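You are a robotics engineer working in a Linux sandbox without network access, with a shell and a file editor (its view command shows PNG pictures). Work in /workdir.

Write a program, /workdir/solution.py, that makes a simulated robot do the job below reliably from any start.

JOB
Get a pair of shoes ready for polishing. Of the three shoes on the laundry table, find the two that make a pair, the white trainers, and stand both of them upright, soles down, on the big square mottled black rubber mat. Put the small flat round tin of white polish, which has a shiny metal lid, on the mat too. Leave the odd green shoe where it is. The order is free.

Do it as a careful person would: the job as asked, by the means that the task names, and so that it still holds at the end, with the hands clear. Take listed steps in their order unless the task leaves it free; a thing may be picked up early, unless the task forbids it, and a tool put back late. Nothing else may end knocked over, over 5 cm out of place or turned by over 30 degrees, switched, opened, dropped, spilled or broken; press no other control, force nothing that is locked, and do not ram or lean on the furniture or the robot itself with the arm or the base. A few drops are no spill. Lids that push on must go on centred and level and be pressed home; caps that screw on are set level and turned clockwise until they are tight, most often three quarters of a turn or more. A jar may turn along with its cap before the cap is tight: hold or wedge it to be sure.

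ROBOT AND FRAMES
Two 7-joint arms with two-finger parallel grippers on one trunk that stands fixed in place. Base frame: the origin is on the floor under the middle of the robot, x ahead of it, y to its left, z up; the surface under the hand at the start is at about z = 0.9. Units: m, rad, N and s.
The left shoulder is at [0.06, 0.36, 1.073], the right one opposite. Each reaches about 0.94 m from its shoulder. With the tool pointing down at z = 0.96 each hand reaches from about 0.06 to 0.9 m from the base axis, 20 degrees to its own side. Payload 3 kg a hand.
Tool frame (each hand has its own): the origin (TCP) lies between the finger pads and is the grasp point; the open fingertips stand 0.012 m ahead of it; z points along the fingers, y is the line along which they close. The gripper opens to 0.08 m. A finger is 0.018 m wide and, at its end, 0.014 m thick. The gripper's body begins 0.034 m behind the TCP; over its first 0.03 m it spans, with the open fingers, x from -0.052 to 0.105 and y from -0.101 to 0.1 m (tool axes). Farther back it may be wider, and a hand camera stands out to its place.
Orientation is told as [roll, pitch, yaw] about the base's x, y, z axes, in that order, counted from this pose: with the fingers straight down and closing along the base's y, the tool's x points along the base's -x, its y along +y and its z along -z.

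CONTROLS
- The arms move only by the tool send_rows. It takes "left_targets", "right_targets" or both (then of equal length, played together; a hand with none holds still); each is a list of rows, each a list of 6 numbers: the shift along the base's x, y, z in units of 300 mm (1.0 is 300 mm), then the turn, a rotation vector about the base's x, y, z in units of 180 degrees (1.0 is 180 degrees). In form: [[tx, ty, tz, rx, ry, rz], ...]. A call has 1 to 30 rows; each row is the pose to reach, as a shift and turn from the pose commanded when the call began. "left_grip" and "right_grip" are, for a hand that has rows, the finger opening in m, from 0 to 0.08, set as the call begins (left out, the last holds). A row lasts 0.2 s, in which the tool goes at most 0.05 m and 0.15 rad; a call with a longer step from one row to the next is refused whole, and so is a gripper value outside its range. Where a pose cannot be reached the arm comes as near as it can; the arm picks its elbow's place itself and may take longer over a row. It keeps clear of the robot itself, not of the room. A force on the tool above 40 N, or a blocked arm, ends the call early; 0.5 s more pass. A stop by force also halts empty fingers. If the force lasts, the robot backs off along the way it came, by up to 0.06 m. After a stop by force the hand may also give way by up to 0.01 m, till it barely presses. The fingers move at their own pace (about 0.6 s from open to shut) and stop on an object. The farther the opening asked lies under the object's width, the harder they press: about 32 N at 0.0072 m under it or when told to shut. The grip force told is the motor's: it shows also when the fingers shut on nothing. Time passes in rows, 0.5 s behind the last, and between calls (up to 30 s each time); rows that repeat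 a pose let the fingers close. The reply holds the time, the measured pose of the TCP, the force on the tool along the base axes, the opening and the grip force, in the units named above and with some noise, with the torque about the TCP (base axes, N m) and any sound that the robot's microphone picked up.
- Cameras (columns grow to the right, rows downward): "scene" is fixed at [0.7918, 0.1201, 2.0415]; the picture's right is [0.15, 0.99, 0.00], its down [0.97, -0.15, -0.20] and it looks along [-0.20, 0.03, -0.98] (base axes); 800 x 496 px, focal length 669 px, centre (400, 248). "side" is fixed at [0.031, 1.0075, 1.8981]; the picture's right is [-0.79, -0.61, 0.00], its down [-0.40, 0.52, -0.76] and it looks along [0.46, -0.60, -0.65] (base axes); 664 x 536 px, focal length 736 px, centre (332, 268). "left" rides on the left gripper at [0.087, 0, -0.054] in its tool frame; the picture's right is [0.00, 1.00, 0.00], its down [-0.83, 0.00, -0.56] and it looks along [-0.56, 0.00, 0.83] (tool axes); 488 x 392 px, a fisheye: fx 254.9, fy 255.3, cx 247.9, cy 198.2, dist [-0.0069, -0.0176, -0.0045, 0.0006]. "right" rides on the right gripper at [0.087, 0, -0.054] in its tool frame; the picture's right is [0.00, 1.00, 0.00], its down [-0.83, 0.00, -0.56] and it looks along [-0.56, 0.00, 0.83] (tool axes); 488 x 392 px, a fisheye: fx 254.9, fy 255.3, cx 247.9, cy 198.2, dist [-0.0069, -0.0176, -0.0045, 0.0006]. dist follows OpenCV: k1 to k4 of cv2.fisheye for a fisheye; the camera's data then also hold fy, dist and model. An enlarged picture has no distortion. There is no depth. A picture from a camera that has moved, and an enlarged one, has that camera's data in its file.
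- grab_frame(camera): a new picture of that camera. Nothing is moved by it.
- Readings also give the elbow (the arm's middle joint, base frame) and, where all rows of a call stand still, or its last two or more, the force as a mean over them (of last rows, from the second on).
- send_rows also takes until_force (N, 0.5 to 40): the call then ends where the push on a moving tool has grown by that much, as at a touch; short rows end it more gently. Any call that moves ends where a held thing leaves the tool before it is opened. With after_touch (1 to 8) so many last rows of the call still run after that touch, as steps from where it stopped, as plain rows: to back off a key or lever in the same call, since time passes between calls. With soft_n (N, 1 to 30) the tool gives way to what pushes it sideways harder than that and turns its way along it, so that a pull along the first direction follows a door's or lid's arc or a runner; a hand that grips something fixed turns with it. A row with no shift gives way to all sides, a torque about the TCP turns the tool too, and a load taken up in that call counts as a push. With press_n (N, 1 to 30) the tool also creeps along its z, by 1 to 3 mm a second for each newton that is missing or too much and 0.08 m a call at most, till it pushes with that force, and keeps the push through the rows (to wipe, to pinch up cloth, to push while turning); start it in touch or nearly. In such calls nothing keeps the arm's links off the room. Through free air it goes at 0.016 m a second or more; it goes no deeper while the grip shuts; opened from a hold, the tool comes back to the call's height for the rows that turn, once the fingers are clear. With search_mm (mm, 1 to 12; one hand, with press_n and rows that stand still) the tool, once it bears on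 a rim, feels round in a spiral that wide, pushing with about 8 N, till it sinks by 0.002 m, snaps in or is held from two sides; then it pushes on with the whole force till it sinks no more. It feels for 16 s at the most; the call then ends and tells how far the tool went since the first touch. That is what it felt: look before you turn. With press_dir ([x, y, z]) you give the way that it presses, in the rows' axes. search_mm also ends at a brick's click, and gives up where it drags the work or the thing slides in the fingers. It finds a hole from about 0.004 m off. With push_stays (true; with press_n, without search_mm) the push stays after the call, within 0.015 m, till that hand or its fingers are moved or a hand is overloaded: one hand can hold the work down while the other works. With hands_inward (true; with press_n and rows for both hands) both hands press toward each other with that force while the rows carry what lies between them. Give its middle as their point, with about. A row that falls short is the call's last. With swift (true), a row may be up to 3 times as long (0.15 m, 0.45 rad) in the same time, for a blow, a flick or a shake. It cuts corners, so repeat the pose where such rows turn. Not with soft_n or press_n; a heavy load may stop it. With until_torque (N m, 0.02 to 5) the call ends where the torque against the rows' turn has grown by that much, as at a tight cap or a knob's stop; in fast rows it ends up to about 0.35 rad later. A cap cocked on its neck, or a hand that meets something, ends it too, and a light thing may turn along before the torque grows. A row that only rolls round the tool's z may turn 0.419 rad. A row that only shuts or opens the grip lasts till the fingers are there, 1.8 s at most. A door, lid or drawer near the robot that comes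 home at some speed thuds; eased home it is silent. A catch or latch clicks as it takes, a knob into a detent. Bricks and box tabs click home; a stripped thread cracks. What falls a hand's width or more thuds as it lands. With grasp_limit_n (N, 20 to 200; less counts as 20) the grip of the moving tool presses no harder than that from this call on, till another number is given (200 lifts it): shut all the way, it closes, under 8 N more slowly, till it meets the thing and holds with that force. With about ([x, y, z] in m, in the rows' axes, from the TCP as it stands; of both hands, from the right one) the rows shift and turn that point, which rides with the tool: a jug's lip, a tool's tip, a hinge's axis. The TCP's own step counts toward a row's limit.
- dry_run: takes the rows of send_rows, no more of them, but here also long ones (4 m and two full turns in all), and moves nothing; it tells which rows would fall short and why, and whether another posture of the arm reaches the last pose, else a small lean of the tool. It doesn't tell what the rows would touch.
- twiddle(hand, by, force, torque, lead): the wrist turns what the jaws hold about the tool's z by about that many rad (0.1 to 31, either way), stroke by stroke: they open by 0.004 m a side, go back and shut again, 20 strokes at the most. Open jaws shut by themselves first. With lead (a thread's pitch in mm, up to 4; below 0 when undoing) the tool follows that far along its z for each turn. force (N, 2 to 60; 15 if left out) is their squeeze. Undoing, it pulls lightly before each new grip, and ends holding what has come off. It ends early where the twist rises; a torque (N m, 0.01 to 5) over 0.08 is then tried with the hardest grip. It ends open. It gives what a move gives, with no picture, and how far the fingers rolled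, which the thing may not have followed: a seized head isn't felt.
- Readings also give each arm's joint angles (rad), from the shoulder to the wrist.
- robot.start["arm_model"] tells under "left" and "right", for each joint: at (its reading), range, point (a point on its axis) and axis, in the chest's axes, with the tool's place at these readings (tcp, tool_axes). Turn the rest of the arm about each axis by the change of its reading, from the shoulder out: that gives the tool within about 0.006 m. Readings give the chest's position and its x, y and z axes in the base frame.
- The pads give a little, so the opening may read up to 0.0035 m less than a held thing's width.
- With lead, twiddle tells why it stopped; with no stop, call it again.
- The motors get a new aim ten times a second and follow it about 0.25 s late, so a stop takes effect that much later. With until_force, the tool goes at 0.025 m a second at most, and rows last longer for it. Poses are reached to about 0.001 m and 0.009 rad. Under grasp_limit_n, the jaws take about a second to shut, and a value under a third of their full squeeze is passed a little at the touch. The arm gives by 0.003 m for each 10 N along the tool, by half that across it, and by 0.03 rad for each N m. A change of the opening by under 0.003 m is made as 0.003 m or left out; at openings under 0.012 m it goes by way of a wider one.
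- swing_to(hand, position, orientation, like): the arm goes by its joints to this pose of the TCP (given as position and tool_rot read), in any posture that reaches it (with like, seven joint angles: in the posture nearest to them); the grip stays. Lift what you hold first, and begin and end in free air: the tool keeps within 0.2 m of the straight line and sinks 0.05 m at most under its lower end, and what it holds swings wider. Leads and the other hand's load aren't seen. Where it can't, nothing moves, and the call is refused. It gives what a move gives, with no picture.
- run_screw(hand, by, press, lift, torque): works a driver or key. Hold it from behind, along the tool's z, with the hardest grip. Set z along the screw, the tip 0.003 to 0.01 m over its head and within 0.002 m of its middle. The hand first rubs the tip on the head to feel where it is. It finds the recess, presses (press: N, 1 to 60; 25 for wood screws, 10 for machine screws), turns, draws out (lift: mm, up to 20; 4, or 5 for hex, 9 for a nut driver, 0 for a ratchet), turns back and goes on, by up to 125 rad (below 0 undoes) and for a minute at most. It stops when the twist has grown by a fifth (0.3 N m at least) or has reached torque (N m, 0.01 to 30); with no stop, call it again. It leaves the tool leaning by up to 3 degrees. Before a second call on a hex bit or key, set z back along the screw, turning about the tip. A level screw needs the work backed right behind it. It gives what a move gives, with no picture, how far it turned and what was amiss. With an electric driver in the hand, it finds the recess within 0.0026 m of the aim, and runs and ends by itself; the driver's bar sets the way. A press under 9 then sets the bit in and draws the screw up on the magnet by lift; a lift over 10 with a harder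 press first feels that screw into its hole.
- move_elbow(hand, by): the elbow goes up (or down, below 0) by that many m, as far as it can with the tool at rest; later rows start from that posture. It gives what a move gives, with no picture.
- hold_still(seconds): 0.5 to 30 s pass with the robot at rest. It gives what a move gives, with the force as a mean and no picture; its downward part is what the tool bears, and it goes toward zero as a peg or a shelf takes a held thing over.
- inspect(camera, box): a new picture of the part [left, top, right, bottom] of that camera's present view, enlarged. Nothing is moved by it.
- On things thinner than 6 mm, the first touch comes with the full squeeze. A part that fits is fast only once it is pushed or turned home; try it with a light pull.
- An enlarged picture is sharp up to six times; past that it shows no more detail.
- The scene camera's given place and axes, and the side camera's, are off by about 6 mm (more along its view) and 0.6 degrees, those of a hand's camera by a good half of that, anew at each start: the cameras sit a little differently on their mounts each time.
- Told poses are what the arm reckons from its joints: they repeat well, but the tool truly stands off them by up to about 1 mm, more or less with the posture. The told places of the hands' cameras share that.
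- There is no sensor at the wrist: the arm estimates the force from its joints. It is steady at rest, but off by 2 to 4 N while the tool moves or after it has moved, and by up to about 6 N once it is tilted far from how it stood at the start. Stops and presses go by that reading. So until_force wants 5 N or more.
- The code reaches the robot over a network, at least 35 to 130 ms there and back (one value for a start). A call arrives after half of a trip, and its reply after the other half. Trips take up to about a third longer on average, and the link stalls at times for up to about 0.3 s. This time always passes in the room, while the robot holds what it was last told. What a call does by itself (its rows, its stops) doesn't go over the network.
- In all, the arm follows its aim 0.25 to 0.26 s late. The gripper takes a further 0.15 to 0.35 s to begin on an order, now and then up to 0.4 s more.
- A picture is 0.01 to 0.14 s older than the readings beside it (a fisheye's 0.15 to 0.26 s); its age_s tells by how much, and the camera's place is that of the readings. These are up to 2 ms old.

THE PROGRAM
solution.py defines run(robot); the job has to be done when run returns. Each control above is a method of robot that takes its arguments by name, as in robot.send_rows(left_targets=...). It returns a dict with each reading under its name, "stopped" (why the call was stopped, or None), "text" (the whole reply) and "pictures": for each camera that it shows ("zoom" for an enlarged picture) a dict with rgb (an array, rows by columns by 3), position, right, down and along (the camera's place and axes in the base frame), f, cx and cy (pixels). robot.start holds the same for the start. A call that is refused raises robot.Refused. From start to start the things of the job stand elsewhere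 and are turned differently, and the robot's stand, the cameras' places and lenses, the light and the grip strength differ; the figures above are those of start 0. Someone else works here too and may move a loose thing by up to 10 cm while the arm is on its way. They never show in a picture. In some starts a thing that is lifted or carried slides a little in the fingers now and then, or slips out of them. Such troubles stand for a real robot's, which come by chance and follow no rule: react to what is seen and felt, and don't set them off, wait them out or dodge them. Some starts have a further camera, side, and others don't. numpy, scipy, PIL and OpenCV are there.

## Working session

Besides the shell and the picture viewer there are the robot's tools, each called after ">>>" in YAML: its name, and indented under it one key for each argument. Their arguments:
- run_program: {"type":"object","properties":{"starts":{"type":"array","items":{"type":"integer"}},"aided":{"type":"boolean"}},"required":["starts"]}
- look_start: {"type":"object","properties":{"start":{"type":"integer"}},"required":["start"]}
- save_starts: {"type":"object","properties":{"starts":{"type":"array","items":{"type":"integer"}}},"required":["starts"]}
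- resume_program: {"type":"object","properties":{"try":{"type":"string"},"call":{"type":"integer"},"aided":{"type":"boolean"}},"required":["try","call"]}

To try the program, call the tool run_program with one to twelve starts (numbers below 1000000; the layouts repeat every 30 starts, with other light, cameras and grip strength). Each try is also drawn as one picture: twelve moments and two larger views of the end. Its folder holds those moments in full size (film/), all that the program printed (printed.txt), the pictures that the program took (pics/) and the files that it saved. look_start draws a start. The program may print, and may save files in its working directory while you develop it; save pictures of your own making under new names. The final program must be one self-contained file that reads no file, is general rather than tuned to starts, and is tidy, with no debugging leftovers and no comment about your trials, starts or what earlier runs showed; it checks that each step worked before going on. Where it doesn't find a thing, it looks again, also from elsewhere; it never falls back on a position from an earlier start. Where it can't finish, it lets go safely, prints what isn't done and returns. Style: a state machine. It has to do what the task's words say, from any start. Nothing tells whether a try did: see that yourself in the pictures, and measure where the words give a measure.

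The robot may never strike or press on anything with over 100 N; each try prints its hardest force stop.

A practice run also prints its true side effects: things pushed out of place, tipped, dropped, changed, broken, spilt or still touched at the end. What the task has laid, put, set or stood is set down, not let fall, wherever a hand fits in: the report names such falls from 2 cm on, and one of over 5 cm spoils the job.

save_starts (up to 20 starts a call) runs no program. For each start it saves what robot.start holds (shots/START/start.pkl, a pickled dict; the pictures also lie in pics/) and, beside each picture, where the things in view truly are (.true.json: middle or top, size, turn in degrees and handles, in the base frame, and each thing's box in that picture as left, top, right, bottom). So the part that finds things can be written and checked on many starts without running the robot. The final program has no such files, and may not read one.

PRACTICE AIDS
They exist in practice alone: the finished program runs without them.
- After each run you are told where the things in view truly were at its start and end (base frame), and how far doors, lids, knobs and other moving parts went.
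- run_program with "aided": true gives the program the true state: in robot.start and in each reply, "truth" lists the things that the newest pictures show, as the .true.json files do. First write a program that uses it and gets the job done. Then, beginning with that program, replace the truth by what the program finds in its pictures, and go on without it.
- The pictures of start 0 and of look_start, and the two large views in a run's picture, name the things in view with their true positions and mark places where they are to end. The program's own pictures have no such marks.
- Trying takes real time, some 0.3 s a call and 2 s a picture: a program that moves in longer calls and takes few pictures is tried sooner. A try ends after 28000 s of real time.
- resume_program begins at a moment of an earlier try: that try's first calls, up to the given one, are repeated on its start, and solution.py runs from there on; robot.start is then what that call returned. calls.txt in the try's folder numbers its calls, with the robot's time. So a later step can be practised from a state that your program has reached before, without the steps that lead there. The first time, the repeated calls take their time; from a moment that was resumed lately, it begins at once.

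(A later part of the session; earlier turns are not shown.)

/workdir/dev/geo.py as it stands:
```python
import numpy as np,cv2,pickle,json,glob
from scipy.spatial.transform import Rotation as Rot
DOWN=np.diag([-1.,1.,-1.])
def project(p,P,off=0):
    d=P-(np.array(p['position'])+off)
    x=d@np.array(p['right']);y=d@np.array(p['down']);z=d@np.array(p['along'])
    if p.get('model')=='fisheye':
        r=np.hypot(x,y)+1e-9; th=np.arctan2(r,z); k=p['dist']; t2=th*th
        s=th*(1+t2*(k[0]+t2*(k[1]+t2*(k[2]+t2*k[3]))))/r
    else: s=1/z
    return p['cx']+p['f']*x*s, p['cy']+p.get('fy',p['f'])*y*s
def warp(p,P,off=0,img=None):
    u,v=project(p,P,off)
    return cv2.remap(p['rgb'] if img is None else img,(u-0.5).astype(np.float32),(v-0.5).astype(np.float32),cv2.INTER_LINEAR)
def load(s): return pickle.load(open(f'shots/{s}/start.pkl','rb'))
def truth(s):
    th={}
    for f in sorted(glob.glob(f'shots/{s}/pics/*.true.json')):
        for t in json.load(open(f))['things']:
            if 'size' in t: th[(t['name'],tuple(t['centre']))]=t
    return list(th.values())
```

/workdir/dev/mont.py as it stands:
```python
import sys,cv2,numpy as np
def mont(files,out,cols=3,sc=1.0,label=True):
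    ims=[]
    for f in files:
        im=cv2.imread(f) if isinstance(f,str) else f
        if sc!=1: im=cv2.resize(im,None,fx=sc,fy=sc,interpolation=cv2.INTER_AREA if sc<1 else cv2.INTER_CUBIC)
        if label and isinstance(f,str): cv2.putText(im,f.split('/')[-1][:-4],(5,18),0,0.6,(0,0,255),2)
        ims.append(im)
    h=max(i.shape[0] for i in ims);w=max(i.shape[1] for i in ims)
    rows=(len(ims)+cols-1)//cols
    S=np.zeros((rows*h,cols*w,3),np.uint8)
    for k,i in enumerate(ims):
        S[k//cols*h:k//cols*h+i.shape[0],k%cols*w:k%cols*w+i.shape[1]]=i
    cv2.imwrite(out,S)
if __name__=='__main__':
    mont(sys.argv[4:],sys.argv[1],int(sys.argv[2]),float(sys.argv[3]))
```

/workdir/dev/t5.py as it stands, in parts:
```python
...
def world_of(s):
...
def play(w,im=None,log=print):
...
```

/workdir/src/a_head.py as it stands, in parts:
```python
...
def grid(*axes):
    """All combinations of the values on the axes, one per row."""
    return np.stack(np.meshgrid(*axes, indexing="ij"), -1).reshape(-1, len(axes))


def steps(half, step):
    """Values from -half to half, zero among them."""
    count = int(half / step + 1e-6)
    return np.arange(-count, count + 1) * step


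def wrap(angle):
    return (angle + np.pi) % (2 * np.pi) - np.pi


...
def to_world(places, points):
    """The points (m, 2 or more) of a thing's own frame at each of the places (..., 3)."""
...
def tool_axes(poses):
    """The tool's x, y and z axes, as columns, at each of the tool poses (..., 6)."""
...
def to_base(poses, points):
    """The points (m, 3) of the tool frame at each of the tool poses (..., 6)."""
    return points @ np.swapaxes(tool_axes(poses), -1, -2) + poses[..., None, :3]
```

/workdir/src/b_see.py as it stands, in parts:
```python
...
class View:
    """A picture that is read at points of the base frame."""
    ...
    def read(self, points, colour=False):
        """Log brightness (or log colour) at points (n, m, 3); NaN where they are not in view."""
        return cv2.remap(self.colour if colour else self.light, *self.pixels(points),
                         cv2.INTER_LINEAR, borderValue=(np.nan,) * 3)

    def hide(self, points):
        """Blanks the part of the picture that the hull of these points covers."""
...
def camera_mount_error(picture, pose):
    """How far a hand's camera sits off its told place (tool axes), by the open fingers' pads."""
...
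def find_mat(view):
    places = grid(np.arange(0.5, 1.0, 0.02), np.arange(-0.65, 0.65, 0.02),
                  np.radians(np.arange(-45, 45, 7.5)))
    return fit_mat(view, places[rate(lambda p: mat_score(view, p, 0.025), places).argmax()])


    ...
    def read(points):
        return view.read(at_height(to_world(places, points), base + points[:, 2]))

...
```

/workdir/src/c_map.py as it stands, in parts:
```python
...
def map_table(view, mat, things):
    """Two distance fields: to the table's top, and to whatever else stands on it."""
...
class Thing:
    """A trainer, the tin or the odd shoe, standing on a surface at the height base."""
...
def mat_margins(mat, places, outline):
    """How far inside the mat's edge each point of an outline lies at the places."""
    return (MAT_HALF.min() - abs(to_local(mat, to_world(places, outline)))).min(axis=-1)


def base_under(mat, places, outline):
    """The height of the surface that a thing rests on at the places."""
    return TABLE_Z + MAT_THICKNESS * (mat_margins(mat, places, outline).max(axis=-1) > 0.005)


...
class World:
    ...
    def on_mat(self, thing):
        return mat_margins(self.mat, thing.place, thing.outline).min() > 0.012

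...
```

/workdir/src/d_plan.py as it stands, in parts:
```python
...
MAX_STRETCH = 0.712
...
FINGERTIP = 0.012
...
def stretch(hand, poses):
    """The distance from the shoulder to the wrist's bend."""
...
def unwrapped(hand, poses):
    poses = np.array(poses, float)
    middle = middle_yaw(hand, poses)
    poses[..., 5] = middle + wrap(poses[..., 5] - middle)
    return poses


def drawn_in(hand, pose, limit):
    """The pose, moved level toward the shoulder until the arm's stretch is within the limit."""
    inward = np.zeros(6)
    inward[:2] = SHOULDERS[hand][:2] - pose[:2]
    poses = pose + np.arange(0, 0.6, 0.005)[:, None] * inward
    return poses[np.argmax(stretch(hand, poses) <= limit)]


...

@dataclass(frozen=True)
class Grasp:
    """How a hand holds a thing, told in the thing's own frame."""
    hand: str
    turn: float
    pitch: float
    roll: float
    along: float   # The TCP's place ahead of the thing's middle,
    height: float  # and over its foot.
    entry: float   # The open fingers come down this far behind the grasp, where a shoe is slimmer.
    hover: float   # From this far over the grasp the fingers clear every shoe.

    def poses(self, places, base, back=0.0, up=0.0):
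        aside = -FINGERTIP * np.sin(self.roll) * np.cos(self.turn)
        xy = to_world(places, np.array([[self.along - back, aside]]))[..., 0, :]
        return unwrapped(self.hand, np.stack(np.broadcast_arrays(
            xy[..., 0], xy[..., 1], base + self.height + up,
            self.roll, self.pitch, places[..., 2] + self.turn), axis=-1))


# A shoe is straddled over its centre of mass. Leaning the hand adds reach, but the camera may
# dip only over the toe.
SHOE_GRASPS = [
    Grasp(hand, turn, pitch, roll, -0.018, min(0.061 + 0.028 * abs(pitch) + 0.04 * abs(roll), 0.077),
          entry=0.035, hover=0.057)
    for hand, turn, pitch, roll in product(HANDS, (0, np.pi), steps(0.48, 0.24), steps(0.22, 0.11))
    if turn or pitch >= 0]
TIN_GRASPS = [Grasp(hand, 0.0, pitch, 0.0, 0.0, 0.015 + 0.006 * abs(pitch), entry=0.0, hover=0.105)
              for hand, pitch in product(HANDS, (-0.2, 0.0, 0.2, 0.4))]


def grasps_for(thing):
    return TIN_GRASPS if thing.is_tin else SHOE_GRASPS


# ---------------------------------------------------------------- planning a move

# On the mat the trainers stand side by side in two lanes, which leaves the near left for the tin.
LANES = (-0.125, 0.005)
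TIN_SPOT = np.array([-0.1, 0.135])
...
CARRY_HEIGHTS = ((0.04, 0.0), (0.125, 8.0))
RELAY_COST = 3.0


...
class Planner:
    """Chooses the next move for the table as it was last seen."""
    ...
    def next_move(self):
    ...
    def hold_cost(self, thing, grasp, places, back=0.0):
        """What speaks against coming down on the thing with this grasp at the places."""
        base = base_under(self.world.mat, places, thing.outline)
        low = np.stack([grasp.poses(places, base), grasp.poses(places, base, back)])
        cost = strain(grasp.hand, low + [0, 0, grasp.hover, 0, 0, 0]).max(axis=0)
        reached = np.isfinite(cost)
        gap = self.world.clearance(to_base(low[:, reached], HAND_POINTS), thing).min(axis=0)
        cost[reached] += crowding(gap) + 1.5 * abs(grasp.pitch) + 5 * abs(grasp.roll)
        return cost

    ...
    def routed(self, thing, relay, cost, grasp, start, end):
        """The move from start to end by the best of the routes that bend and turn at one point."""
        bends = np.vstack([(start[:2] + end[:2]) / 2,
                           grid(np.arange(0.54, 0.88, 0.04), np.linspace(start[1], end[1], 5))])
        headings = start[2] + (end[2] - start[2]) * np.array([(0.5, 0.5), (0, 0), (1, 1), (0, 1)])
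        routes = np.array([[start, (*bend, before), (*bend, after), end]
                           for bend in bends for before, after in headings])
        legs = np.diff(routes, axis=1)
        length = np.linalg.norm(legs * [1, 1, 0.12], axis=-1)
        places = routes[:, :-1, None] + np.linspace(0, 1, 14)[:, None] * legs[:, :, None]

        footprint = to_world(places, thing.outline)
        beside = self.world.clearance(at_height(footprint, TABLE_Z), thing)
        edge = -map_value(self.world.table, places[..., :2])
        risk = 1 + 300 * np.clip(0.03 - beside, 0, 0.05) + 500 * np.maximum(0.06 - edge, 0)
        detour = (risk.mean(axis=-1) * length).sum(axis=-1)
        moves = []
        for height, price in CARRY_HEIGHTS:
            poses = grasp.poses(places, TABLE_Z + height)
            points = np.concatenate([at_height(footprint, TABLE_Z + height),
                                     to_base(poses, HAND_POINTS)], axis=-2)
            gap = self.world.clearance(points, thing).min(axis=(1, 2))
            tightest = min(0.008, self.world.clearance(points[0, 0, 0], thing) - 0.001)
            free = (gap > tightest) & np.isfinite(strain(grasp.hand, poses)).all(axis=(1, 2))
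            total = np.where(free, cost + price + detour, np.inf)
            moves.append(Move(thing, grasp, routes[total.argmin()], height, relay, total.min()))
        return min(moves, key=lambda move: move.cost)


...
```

View /workdir/dev/m.png

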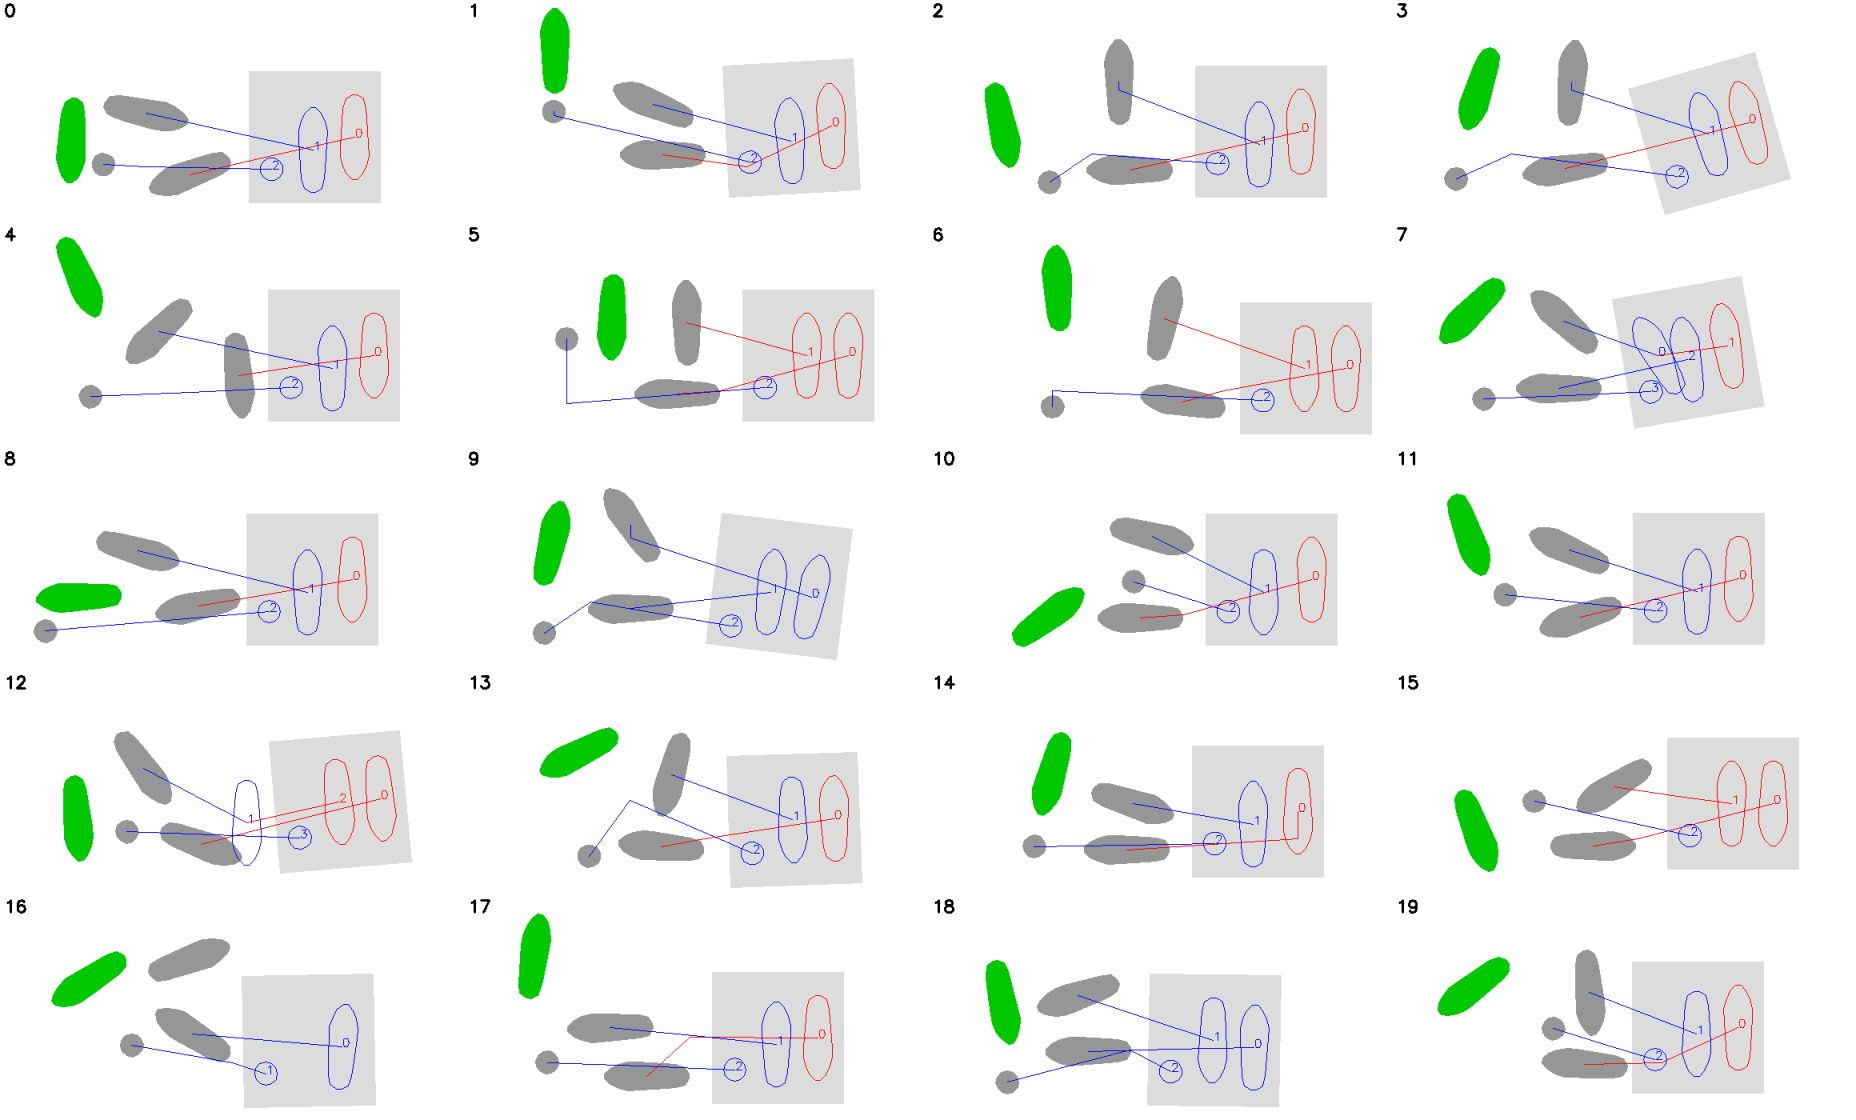

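```bash
cd /workdir; python3 - <<'E'
s=open('src/d_plan.py').read()
a=s.index('@dataclass(frozen=True)\nclass Grasp'); b=s.index('def grasps_for')
s=s[:a]+'''@dataclass(frozen=True)
class Grasp:
    """How a hand holds a thing, told in the thing's own frame."""
    hand: str
    turn: float
    pitch: float
    roll: float
    along: float   # The TCP's place ahead of the thing's middle,
    height: float  # and over its foot.
    entry: float   # The open fingers come down this far behind the grasp, where a shoe is slimmer.
    hover: float   # From this far over the grasp the fingers clear every shoe.
    widths: tuple  # The least and the greatest opening of a sound grip.
    drags: bool = False

    def poses(self, places, base, back=0.0, up=0.0):
        aside = -FINGERTIP * np.sin(self.roll) * np.cos(self.turn)
        xy = to_world(places, np.array([[self.along - back, aside]]))[..., 0, :]
        return unwrapped(self.hand, np.stack(np.broadcast_arrays(
            xy[..., 0], xy[..., 1], base + self.height + up,
            self.roll, self.pitch, places[..., 2] + self.turn), axis=-1))


def shoe_grasps():
    """A shoe is lifted astride its centre of mass; one out of reach is dragged in by its heel.
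    Leaning the hand adds reach, but the camera must not dip onto the heel."""
    for hand, turn, pitch, roll in product(HANDS, (0, np.pi), steps(0.48, 0.24), steps(0.22, 0.11)):
        height = min(0.061 + 0.028 * abs(pitch) + 0.04 * abs(roll), 0.077)
        if turn or pitch >= 0:
            yield Grasp(hand, turn, pitch, roll, -0.018, height, 0.035, 0.057, (0.05, 0.074))
        if not turn or pitch >= 0:
            yield Grasp(hand, turn, pitch, roll, -0.09, height, 0.0, 0.057, (0.035, 0.066), True)


SHOE_GRASPS = list(shoe_grasps())
TIN_GRASPS = [Grasp(hand, 0.0, pitch, 0.0, 0.0, 0.015 + 0.006 * abs(pitch), 0.0, 0.105, (0.062, 0.076))
              for hand, pitch in product(HANDS, (-0.2, 0.0, 0.2, 0.4))]


'''+s[b:]
s=s.replace('''        reached = np.isfinite(cost)
''','''        if grasp.drags:
            cost += np.where(base > TABLE_Z, np.inf, DRAG_COST)
        reached = np.isfinite(cost)
''').replace('RELAY_COST = 3.0','RELAY_COST = 3.0\nDRAG_COST = 4.0')
s=s.replace('''        moves = []
        for height, price in CARRY_HEIGHTS:
''','''        if grasp.drags:
            catches = mat_margins(self.world.mat, places, thing.outline).max(axis=(1, 2, 3)) > 0
            detour[catches] = np.inf
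        moves = []
        for height, price in ((0.0, 0.0),) if grasp.drags else CARRY_HEIGHTS:
''')
open('src/d_plan.py','w').write(s)
E
cat > src/e_job.py <<'E'


# ---------------------------------------------------------------- an arm

PARKED = {"left": np.array([0.33, 0.48, 1.16, 0, 0, 0]), "right": np.array([0.33, -0.48, 1.16, 0, 0, 0])}
TRAVEL_Z = 1.14
ROWS_PER_CALL = 30


class Arm:
    """One arm, with its gripper and its camera."""

    def __init__(self, robot, hand):
        self.robot, self.hand = robot, hand
        self.reply = robot.start
        self.mount_errors = []

    def reading(self, name):
        return self.reply[f"{self.hand}_{name}"]

    @property
    def pose(self):
        return unwrapped(self.hand, [*self.reading("position"), *self.reading("tool_rot")])

    @property
    def opening(self):
        return self.reading("gripper_width")

    def send(self, rows, **options):
        self.reply = self.robot.send_rows(**{f"{self.hand}_targets": rows}, **options)

    def move(self, goal, stride=0.04, **options):
        """Goes straight to a pose. Tells whether it got there without being stopped."""
        count = np.inf
        for _ in range(5):
            if count <= ROWS_PER_CALL:
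                break
            start = self.pose
            change = goal - start
            count = int(max(np.linalg.norm(change[:3]), 0.35 * np.linalg.norm(change[3:])) / stride) + 1
            path = np.arange(1, count + 1)[:ROWS_PER_CALL, None] / count * change
            turns = Rotation.from_euler("xyz", start[3:] + path[:, 3:])
            turns = (turns * Rotation.from_euler("xyz", start[3:]).inv()).as_rotvec()
            self.send(np.hstack([path[:, :3] / 0.3, turns / np.pi]).tolist(), **options)
            if self.reply["stopped"]:
                return False
        return self.is_at(goal)

    def creep(self, goal):
        """Goes slowly toward a pose, until it is there or touches something."""
        return self.move(goal, stride=0.003, until_force=8)

    def is_at(self, pose, within=0.008):
        miss = self.pose - pose
        return np.linalg.norm(miss[:3]) < within and np.linalg.norm(miss[3:]) < 0.06

    def set_grip(self, opening):
        self.send([[0.0] * 6] * 5, **{f"{self.hand}_grip": opening})

    def gate(self, pose):
        """A pose high up and nearer to the robot, where the hand may turn freely."""
        return drawn_in(self.hand, np.array([*pose[:2], max(pose[2], TRAVEL_Z), *pose[3:]]), 0.55)

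    def travel(self, goal):
        """Goes from one pose above the things to another, turning only between their gates."""
        for pose in (self.gate(self.pose), self.gate(goal)):
            if not self.is_at(pose, within=0.02):
                self.move(pose)
        return self.move(goal)

    def park(self):
        if not self.is_at(PARKED[self.hand], within=0.02):
            self.travel(PARKED[self.hand])

    def view(self):
        """What the hand's camera sees past the open fingers, which also show how it is mounted."""
        picture = self.robot.grab_frame(camera=self.hand)["pictures"][self.hand]
        pose = self.pose
        if len(self.mount_errors) < 5:
            self.mount_errors.append(camera_mount_error(picture, pose)[0])
        view = View(picture, tool_axes(pose) @ np.median(self.mount_errors, axis=0))
        for part in HAND_PARTS:
            view.hide(to_base(pose, part))
        return view


HAND_PARTS = [grid([-0.03, 0.032], np.linspace(-0.1, 0.1, 9), [-0.034])] + [
    grid([-0.011, 0.011], [sign * 0.038, sign * 0.062], [-0.034, 0.014]) for sign in (-1, 1)]


# ---------------------------------------------------------------- the job

MAX_PICKS = 16
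MAX_PLANS = 40


class State(Enum):
    CALIBRATE = auto()
    SURVEY = auto()
    PLAN = auto()
    AIM = auto()
    GRIP = auto()
    CARRY = auto()
    SET_DOWN = auto()
    LET_GO = auto()
    FINISH = auto()


class Job:
    """The state machine. Each state is a method that returns the next state."""

    def __init__(self, robot):
        self.robot = robot
        self.arms = {hand: Arm(robot, hand) for hand in HANDS}
        self.scene_shift = np.zeros(3)
        self.world = None
        self.move = None
        self.failed_grasps = []
        self.plans = self.picks = self.relays = 0

    @property
    def arm(self):
        return self.arms[self.move.grasp.hand]

    def run(self):
        state = State.CALIBRATE
        while state is not None:
            state = getattr(self, state.name.lower())()

    def fixed_view(self, camera):
        picture = self.robot.grab_frame(camera=camera)["pictures"][camera]
        return View(picture, self.scene_shift if camera == "scene" else np.zeros(3))

    def calibrate(self):
        """Corrects the scene camera's place by the mat, as the right hand's camera sees it."""
        for arm in self.arms.values():
            arm.park()
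        mat, _ = find_mat(self.fixed_view("scene"))
        arm = self.arms["right"]
        if arm.travel(drawn_in("right", np.array([mat[0] - 0.2, mat[1], 1.25, 0, 0, 0]), 0.65)):
            (near, near_score), (far, far_score) = (
                find_mat(view) for view in [arm.view(), self.fixed_view("scene")])
            if min(near_score, far_score) > 0.3 and np.linalg.norm((near - far)[:2]) < 0.04:
                self.scene_shift[:2] = (near - far)[:2]
        return State.SURVEY

    def survey(self):
        for arm in self.arms.values():
            arm.park()
        self.world = survey_world(self)
        return State.PLAN

    def undone(self):
        """The names of the things that were not seen on the mat."""
        names = ["trainer", "trainer", "tin"]
        for thing in self.world.things if self.world else []:
            if thing.name in names and self.world.on_mat(thing):
                names.remove(thing.name)
        return names

    def plan(self):
        self.plans += 1
        if not self.undone() or self.picks >= MAX_PICKS or self.plans > MAX_PLANS:
            return State.FINISH
        self.move = Planner(self.world, self.failed_grasps, self.relays).next_move()
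        return State.AIM if self.move else State.FINISH

    def aim(self):
        """Looks at the thing from above, then again from just over it, and follows it."""
        arm, grasp, thing = self.arm, self.move.grasp, self.move.thing
        for other in self.arms.values():
            if other is not arm:
                other.park()
        thing.place = self.move.route[0].copy()
        if not arm.travel(self.overhead(grasp.poses(thing.place, thing.base))):
            return self.setback("the arm did not get over it")
        for last_look in (False, True):
            place = locate(arm.view(), thing)
            if place is None:
                return self.setback("it is no longer there", blame_grasp=False)
            moved = np.linalg.norm((place - thing.place) * [1, 1, 0.1])
            thing.place = place
            hover = grasp.poses(place, thing.base, grasp.entry, grasp.hover)
            if moved > 0.02 or stretch(arm.hand, hover) > MAX_STRETCH + 0.003:
                self.rise()
                return State.PLAN
            if not arm.move(hover, stride=0.02):
                return self.setback("the arm did not get over it")
        return State.GRIP

    def grip(self):
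        arm, grasp, thing = self.arm, self.move.grasp, self.move.thing
        self.picks += 1
        goal = grasp.poses(thing.place, thing.base)
        if grasp.entry:
            if not arm.creep(grasp.poses(thing.place, thing.base, grasp.entry, 0.01)):
                return self.setback("the fingers met something")
        arm.creep(goal)
        if not arm.is_at(goal, within=0.004):
            return self.setback("the fingers met something")
        arm.set_grip(0.0)
        return State.CARRY if self.holding() else self.setback("the grip missed it")

    def holding(self):
        least, greatest = self.move.grasp.widths
        return least < self.arm.opening < greatest

    def carry(self):
        arm, move = self.arm, self.move
        route = np.vstack([move.thing.place, move.route[1:]])
        for pose in move.grasp.poses(route, TABLE_Z + move.height):
            if arm.is_at(pose, within=0.004):
                continue
            arrived = arm.move(pose, stride=0.025)
            if not self.holding():
                return self.setback("it slipped out of the fingers")
            if not arrived:
                self.note("it could not be carried all the way")
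                self.failed_grasps.append(move.grasp)
                break
        self.relays += move.relay
        return State.LET_GO if move.grasp.drags else State.SET_DOWN

    def set_down(self):
        """Lowers the thing until it is felt to stand."""
        pose = self.arm.pose
        pose[2] = TABLE_Z + self.move.grasp.height - 0.006
        self.arm.creep(pose)
        return State.LET_GO

    def let_go(self):
        self.arm.set_grip(OPEN)
        self.rise()
        return State.SURVEY

    def overhead(self, pose):
        """The pose over this one from which the hand's camera sees a whole thing."""
        return drawn_in(self.arm.hand, np.array([*pose[:2], 1.08, *pose[3:]]), MAX_STRETCH - 0.015)

    def rise(self):
        """Takes the open fingers straight up off the thing, and on to a safe height."""
        pose = self.arm.pose
        clear = TABLE_Z + MAT_THICKNESS + self.move.grasp.height + self.move.grasp.hover
        if pose[2] < clear - 0.01:
            self.arm.move(np.array([*pose[:2], clear, *pose[3:]]), stride=0.015)
        self.arm.move(self.overhead(pose))

    def note(self, trouble):
        print(f"{self.move.thing.name}: {trouble}")

    def setback(self, trouble, blame_grasp=True):
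        self.note(trouble)
        if blame_grasp:
            self.failed_grasps.append(self.move.grasp)
        return State.LET_GO

    def finish(self):
        for arm in self.arms.values():
            arm.park()
        undone = self.undone()
        print("Not on the mat: " + ", ".join(undone) if undone else "Both trainers and the tin are on the mat.")
        return None


def run(robot):
    Job(robot).run()
E
cat > dev/hook_log.py <<'E'


# ================= development hooks
import pickle, time
np.set_printoptions(precision=3, suppress=True, linewidth=200)
_N = {'trainer': 'trainer', 'white polish tin': 'tin', 'garden clog': 'odd', 'rubber mat': 'mat'}
class Rec:
    def __init__(s, r):
        s.r = r; s.start = r.start; s.Refused = r.Refused; s.last = r.start; s.n = 0; s.truth = None; s.seen = {}
        s.note(r.start)
    def note(s, rep):
        if 'truth' in rep:
            T = rep['truth']
            if isinstance(T, dict): T = T.get('things', T)
            s.truth = T
    def send_rows(s, **k):
        rep = s.r.send_rows(**k); s.last = rep; s.n += 1
        h = 'left' if 'left_targets' in k else 'right'
        if rep['stopped'] or 'until_force' in k or rep[h + '_gripper_width'] < 0.078:
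            print(f"   #{s.n} t={rep['clock']:.1f} {h}", rep[h + '_position'], rep[h + '_tool_rot'], 'w', rep[h + '_gripper_width'], 'F', rep[h + '_wrist_force'], 'T', rep[h + '_torque'], (rep['stopped'] or '')[:110])
        if 'sound' in rep['text'].lower() or 'thud' in rep['text'].lower(): print('   SOUND', [l for l in rep['text'].splitlines() if 'sound' in l.lower() or 'thud' in l.lower()])
        return rep
    def _pic(s, rep, name):
        s.n += 1; s.note(rep)
        if 'truth' in rep:
            print(f'   #{s.n} pic {name}', *[f"{_N[t['name']]}{np.array(t['centre'])}{t.get('yaw')}/{t.get('tilt')}" for t in s.truth if t['name'] in _N and 'centre' in t])
        d = {k: v for k, v in s.last.items() if k not in ('pictures', 'truth', 'text', 'arm_model')}
        pic = {k: v for k, v in next(iter(rep['pictures'].values())).items() if k != 'rgb'}
        pickle.dump(dict(n=s.n, name=name, pic=pic, truth=s.truth if 'truth' in rep else None, last=d), open(f'rec_{s.n:03d}_{name}.pkl', 'wb'))
        return rep
    def grab_frame(s, camera): return s._pic(s.r.grab_frame(camera=camera), camera)
    def inspect(s, **k): return s._pic(s.r.inspect(**k), 'zoom')
    def __getattr__(s, name): return getattr(s.r, name)
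def _traced(name):
    f = getattr(Job, name)
    def g(self):
        r = f(self)
        if name == 'plan' and r == State.AIM:
            m = self.move; G = m.grasp
            print(f'PLAN {m.thing.name} {G.hand} turn {G.turn:.0f} p {G.pitch:.2f} r {G.roll:.2f} drag {G.drags} h {m.height} relay {m.relay} cost {m.cost:.1f}', *m.route)
        elif name == 'survey' and self.world: print('SURVEY mat', self.world.mat, *[f'{t.name}{t.place}' for t in self.world.things])
        elif name == 'calibrate': print('CALIB', self.scene_shift)
        elif name == 'aim': print('AIM', self.move.thing.place, r.name)
        return r
    setattr(Job, name, g)
for _s in State: _traced(_s.name.lower())
def run(robot):
    global REC
    REC = Rec(robot)
    Job(REC).run()
E
cat > dev/hook_aid.py <<'E'
def _truth_things():
    return [(_N[t['name']], np.r_[t['centre'][:2], np.radians(t['yaw'])]) for t in REC.truth if t['name'] in _N and 'size' in t]
def survey_world(job):
    view = job.fixed_view('scene'); T = _truth_things()
    if len(T) < 5:
        print('   truth lacks something in the scene view'); job.fixed_view('side')
        T += [(n, p) for n, p in _truth_things() if not any(n == m and np.hypot(*(p - q)[:2]) < 0.02 for m, q in T)]
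    mat = [p for n, p in T if n == 'mat'][0]; mat[2] = wrap(4 * mat[2]) / 4
    things = [Thing(n, p) for n, p in T if n != 'mat']
    for t in things: t.base = float(base_under(mat, t.place, t.outline))
    return World(mat, things, *map_table(view, mat, things))
def locate(view, thing):
    c = [p for n, p in _truth_things() if n == thing.name]
    if not c: return None
    p = min(c, key=lambda p: np.hypot(*(p - thing.place)[:2]))
    if np.hypot(*(p - thing.place)[:2]) > 0.06: return None
    p[2] = thing.place[2] + (0 if thing.is_tin else wrap(p[2] - thing.place[2]))
    return p
E
cat > dev/build.sh <<'E'
#!/bin/sh
cd /workdir
case $1 in
 aid) cat src/*.py dev/hook_log.py dev/hook_aid.py > solution.py;;
 log) cat src/*.py dev/hook_log.py > solution.py;;
 *) cat src/*.py > solution.py;;
esac
python3 -c "import ast;ast.parse(open('/workdir/solution.py').read())"
E
chmod +x dev/build.sh; dev/build.sh aid
cat > dev/t6.py <<'E'
import sys; sys.path.insert(0,'dev')
from t5 import *
play(world_of(16))
E
python3 dev/t6.py; python3 - <<'E'
import json,glob
print(open(glob.glob('/workdir/shots/0/pics/*scene.true.json')[0]).read()[:600])
E
grep -n "truth" solution.py | head -3; cat runs/006*/printed.txt | head -5
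```

```text
   trainer left   turn 3 p 0.48 r 0.00 h 0.04 cost 4.7 [0.67 0.2  1.01] -> [ 0.63 -0.27 -0.08] mat [-0.02 -0.11] 2.3s
   trainer left   turn 0 p 0.00 r 0.22 h 0.0 cost 17.4 [ 0.9   0.21 -1.22] -> [ 0.78  0.15 -0.52] mat [0.14 0.31] 2.8s
   trainer left   turn 0 p 0.00 r -0.11 h 0.04 cost 2.8 [ 0.78  0.15 -0.52] -> [ 0.65 -0.15  0.02] mat [0.   0.02] 2.0s
   tin     left   turn 0 p 0.00 r 0.00 h 0.04 cost 1.0 [0.63 0.39 4.71] -> [ 0.55 -0.03  4.73] mat [-0.1   0.14] 1.5s
{"time_s": 0.0, "things": [{"name": "white polish tin", "centre": [0.587, 0.478, 0.912], "size": [0.072, 0.068, 0.025], "yaw": -3.0, "tilt": 0, "foot_top_z": [0.9, 0.925], "box": [568, 211, 615, 252]}, {"name": "rubber mat", "centre": [0.672, -0.182, 0.904], "size": [0.42, 0.41, 0.008], "yaw": 90.0, "tilt": 0, "foot_top_z": [0.9, 0.908], "box": [85, 202, 358, 483]}, {"name": "trainer", "centre": [0.556, 0.208, 0.945], "size": [0.265, 0.089, 0.09], "yaw": 111.0, "tilt": 0, "foot_top_z": [0.9, 0.99], "box": [363, 189, 505, 281]}, {"name": "trainer", "centre": [0.748, 0.345, 0.945], "size": [0.26
936:        s.r = r; s.start = r.start; s.Refused = r.Refused; s.last = r.start; s.n = 0; s.truth = None; s.seen = {}
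939:        if 'truth' in rep:
940:            T = rep['truth']
move [0.6907 0.324  0.961 ] -> [0.6908, 0.3245, 0.9614]  0.08
grip  [-4.0, -1.0, -1.2] 0.0648 38.9
U -0.020 grip at u -0.0197 v 0.0002 dyaw -0.3 width 0.0648
    lifted 0 [-0.07, -0.08, -0.12]
grip  [0.1, 0.0, -0.3] 0.0797 0.2
```

>>> run_program:
  starts: [0,16]
  aided: true

```text
start 0: the program ran to its end; ended at 209 s after 109 calls; force stops 0; side effects: none; picture: runs/007_start0/film.png
truly, at the start (base frame, m): white polish tin middle [0.587, 0.478, 0.912], turned -3.0 degrees; rubber mat middle [0.672, -0.182, 0.904], turned 90.0 degrees; trainer middle [0.556, 0.208, 0.945], turned 111.0 degrees; trainer middle [0.748, 0.345, 0.945], turned -102.0 degrees; garden clog middle [0.662, 0.577, 0.945], turned 177.0 degrees
truly, at the end (base frame, m): white polish tin middle [0.572, -0.047, 0.92], turned -153.0 degrees; rubber mat middle [0.672, -0.182, 0.904], turned 90.0 degrees; trainer middle [0.669, -0.307, 0.953], turned 180.0 degrees; trainer middle [0.651, -0.17, 0.953], turned -179.0 degrees; garden clog middle [0.662, 0.577, 0.945], turned 177.0 degrees; kitchen scale tare button middle [0.552, -0.655, 0.919], slid to -0.0 (shut 0.0, open 0.002); kitchen scale middle [0.638, -0.6, 0.909], turned -90.0 degrees
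truly, parts that move: kitchen scale tare button slides from 0 (shut) to 2 (open) mm: -0 at the start, -0 to -0 on the way, -0 at the end; iron heat dial turns from 0 (shut) to 270 (open) degrees: 0 at the start, 0 to 0 on the way, 0 at the end; spray bottle trigger turns from 0 (shut) to 20 (open) degrees: -0 at the start, -0 to -0 on the way, -0 at the end
.113, 0.237, 3.14] w 0.0661 F [0.2, 0.8, -6.0] T [-0.4, -0.1, 0.08] stopped in row 12 (left hand): the force on the tool changed by as much as was asked; the commanded pose now l
   #88 pic scene tin[0.587 0.478 0.912]-3.0/0 mat[ 0.672 -0.182  0.904]90.0/0 trainer[ 0.669 -0.307  0.953]180.0/0 trainer[ 0.651 -0.17   0.953]-179.0/0 odd[0.662 0.577 0.945]177.0/0
SURVEY mat [ 0.672 -0.182  0.   ] tin[ 0.587  0.478 -0.052] trainer[ 0.669 -0.307  3.142] trainer[ 0.651 -0.17  -3.124] odd[0.662 0.577 3.089]
PLAN tin left turn 0 p -0.20 r 0.00 drag False h 0.04 relay False cost 3.3 [0.587 0.478 1.571] [0.58  0.347 1.571] [0.58  0.347 1.571] [ 0.572 -0.047 -1.047]
   #91 pic left tin[0.587 0.478 0.912]-3.0/0 mat[ 0.672 -0.182  0.904]90.0/0 trainer[ 0.669 -0.307  0.953]180.0/0 trainer[ 0.651 -0.17   0.953]-179.0/0 odd[0.662 0.577 0.945]177.0/0
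   #93 pic left tin[0.587 0.478 0.912]-3.0/0 mat[ 0.672 -0.182  0.904]90.0/0 trainer[ 0.669 -0.307  0.953]180.0/0 trainer[ 0.651 -0.17   0.953]-179.0/0 odd[0.662 0.577 0.945]177.0/0
AIM [0.587 0.478 1.571] GRIP
   #95 t=179.4 left [0.5876, 0.4778, 0.9315] [0.002, -0.203, 1.576] w 0.0801 F [0.8, 0.1, -0.6] T [-0.21, 0.03, 0.19] 
   #96 t=181.2 left [0.5864, 0.4784, 0.9164] [-0.005, -0.202, 1.569] w 0.0801 F [0.8, -0.2, -0.6] T [-0.26, -0.05, 0.17] 
   #97 t=183.5 left [0.5864, 0.4782, 0.9166] [-0.005, -0.195, 1.571] w 0.072 F [0.3, -0.2, -0.5] T [-0.21, -0.04, 0.14] 
   #98 t=184.5 left [0.587, 0.4782, 0.9549] [0.005, -0.197, 1.569] w 0.072 F [0.5, 1.0, -1.3] T [-0.37, 0.07, 0.01] 
   #99 t=186.3 left [0.58, 0.3461, 0.9569] [0.004, -0.206, 1.569] w 0.072 F [-0.5, 1.7, -1.3] T [-0.31, -0.08, -0.08] 
   #100 t=192.8 left [0.5736, 0.0279, 0.956] [-0.005, -0.197, -0.544] w 0.072 F [1.1, 1.0, -1.9] T [-0.31, 0.1, 0.04] 
   #101 t=195.0 left [0.5726, -0.047, 0.9564] [0.004, -0.206, -1.049] w 0.072 F [1.1, 1.1, -1.5] T [-0.21, 0.11, 0.1] 
   #102 t=198.4 left [0.5723, -0.0468, 0.9244] [-0.002, -0.203, -1.049] w 0.072 F [-0.4, -0.8, -1.8] T [0.04, -0.04, 0.19] stopped in row 14 (left hand): the force on the tool changed by as much as was asked; the commanded pose now l
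   #109 pic scene tin[ 0.572 -0.047  0.92 ]-153.0/0 mat[ 0.672 -0.182  0.904]90.0/0 trainer[ 0.669 -0.307  0.953]180.0/0 trainer[ 0.651 -0.17   0.953]-179.0/0 odd[0.662 0.577 0.945]177.0/0
SURVEY mat [ 0.672 -0.182  0.   ] tin[ 0.572 -0.047 -2.67 ] trainer[ 0.669 -0.307  3.142] trainer[ 0.651 -0.17  -3.124] odd[0.662 0.577 3.089]
Both trainers and the tin are on the mat.

start 16: the program ran to its end; ended at 53 s after 30 calls; force stops 0; side effects: none; picture: runs/007_start16/film.png
truly, at the start (base frame, m): white polish tin middle [0.634, 0.389, 0.912], turned 79.0 degrees; rubber mat middle [0.648, -0.163, 0.904], turned 91.0 degrees; trainer middle [0.669, 0.199, 0.945], turned 58.0 degrees; trainer middle [0.903, 0.209, 0.945], turned -70.0 degrees; garden clog middle [0.838, 0.523, 0.945], turned 123.0 degrees; kitchen scale middle [0.638, -0.6, 0.909], turned -90.0 degrees
truly, at the end (base frame, m): white polish tin middle [0.619, 0.305, 0.912], turned 80.0 degrees; rubber mat middle [0.648, -0.163, 0.904], turned 91.0 degrees; trainer middle [0.669, 0.199, 0.945], turned 58.0 degrees; trainer middle [0.903, 0.209, 0.945], turned -70.0 degrees; garden clog middle [0.838, 0.523, 0.945], turned 123.0 degrees; kitchen scale tare button middle [0.552, -0.655, 0.919], slid to -0.0 (shut 0.0, open 0.002); kitchen scale middle [0.638, -0.6, 0.909], turned -90.0 degrees
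truly, parts that move: kitchen scale tare button slides from 0 (shut) to 2 (open) mm: -0 at the start, -0 to -0 on the way, -0 at the end; spray bottle trigger turns from 0 (shut) to 20 (open) degrees: -0 at the start, -0 to -0 on the way, -0 at the end
   #7 pic scene tin[0.634 0.389 0.912]79.0/0 mat[ 0.648 -0.163  0.904]91.0/0 trainer[0.669 0.199 0.945]58.0/0 trainer[0.903 0.209 0.945]-70.0/0 odd[0.838 0.523 0.945]123.0/0
   #10 pic right tin[0.634 0.389 0.912]79.0/0 mat[ 0.648 -0.163  0.904]91.0/0 trainer[0.669 0.199 0.945]58.0/0 trainer[0.903 0.209 0.945]-70.0/0 odd[0.838 0.523 0.945]123.0/0
   #11 pic scene tin[0.634 0.389 0.912]79.0/0 mat[ 0.648 -0.163  0.904]91.0/0 trainer[0.669 0.199 0.945]58.0/0 trainer[0.903 0.209 0.945]-70.0/0 odd[0.838 0.523 0.945]123.0/0
CALIB [ 0.004 -0.012  0.   ]
   #14 pic scene tin[0.634 0.389 0.912]79.0/0 mat[ 0.648 -0.163  0.904]91.0/0 trainer[0.669 0.199 0.945]58.0/0 trainer[0.903 0.209 0.945]-70.0/0 odd[0.838 0.523 0.945]123.0/0
SURVEY mat [ 0.648 -0.163  0.017] tin[0.634 0.389 1.379] trainer[0.669 0.199 1.012] trainer[ 0.903  0.209 -1.222] odd[0.838 0.523 2.147]
PLAN tin left turn 0 p 0.00 r 0.00 drag False h 0.04 relay True cost 3.4 [0.634 0.389 5.236] [0.632 0.389 5.236] [0.632 0.389 5.236] [0.63  0.39  5.236]
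   #17 pic left tin[0.634 0.389 0.912]79.0/0 mat[ 0.648 -0.163  0.904]91.0/0 trainer[0.669 0.199 0.945]58.0/0 trainer[0.903 0.209 0.945]-70.0/0 odd[0.838 0.523 0.945]123.0/0
   #19 pic left tin[0.634 0.389 0.912]79.0/0 mat[ 0.648 -0.163  0.904]91.0/0 trainer[0.669 0.199 0.945]58.0/0 trainer[0.903 0.209 0.945]-70.0/0 odd[0.838 0.523 0.945]123.0/0
AIM [0.634 0.389 5.236] GRIP
   #21 t=39.5 left [0.6346, 0.3894, 0.9298] [-0.003, 0.005, -1.045] w 0.08 F [2.2, -1.5, 0.6] T [0.25, 0.15, 0.02] 
   #22 t=41.0 left [0.6334, 0.3888, 0.9154] [-0.003, -0.007, -1.046] w 0.08 F [1.9, -0.6, 1.4] T [0.13, 0.03, 0.01] 
   #23 t=43.4 left [0.6334, 0.3889, 0.9154] [-0.003, -0.007, -1.046] w 0.0 F [1.9, -0.7, 1.3] T [0.15, 0.01, 0.0] 
tin: the grip missed it
   #30 pic scene tin[0.619 0.305 0.912]80.0/0 mat[ 0.648 -0.163  0.904]91.0/0 trainer[0.669 0.199 0.945]58.0/0 trainer[0.903 0.209 0.945]-70.0/0 odd[0.838 0.523 0.945]123.0/0
SURVEY mat [ 0.648 -0.163  0.017] tin[0.619 0.305 1.396] trainer[0.669 0.199 1.012] trainer[ 0.903  0.209 -1.222] odd[0.838 0.523 2.147]
Not on the mat: trainer, trainer, tin
```

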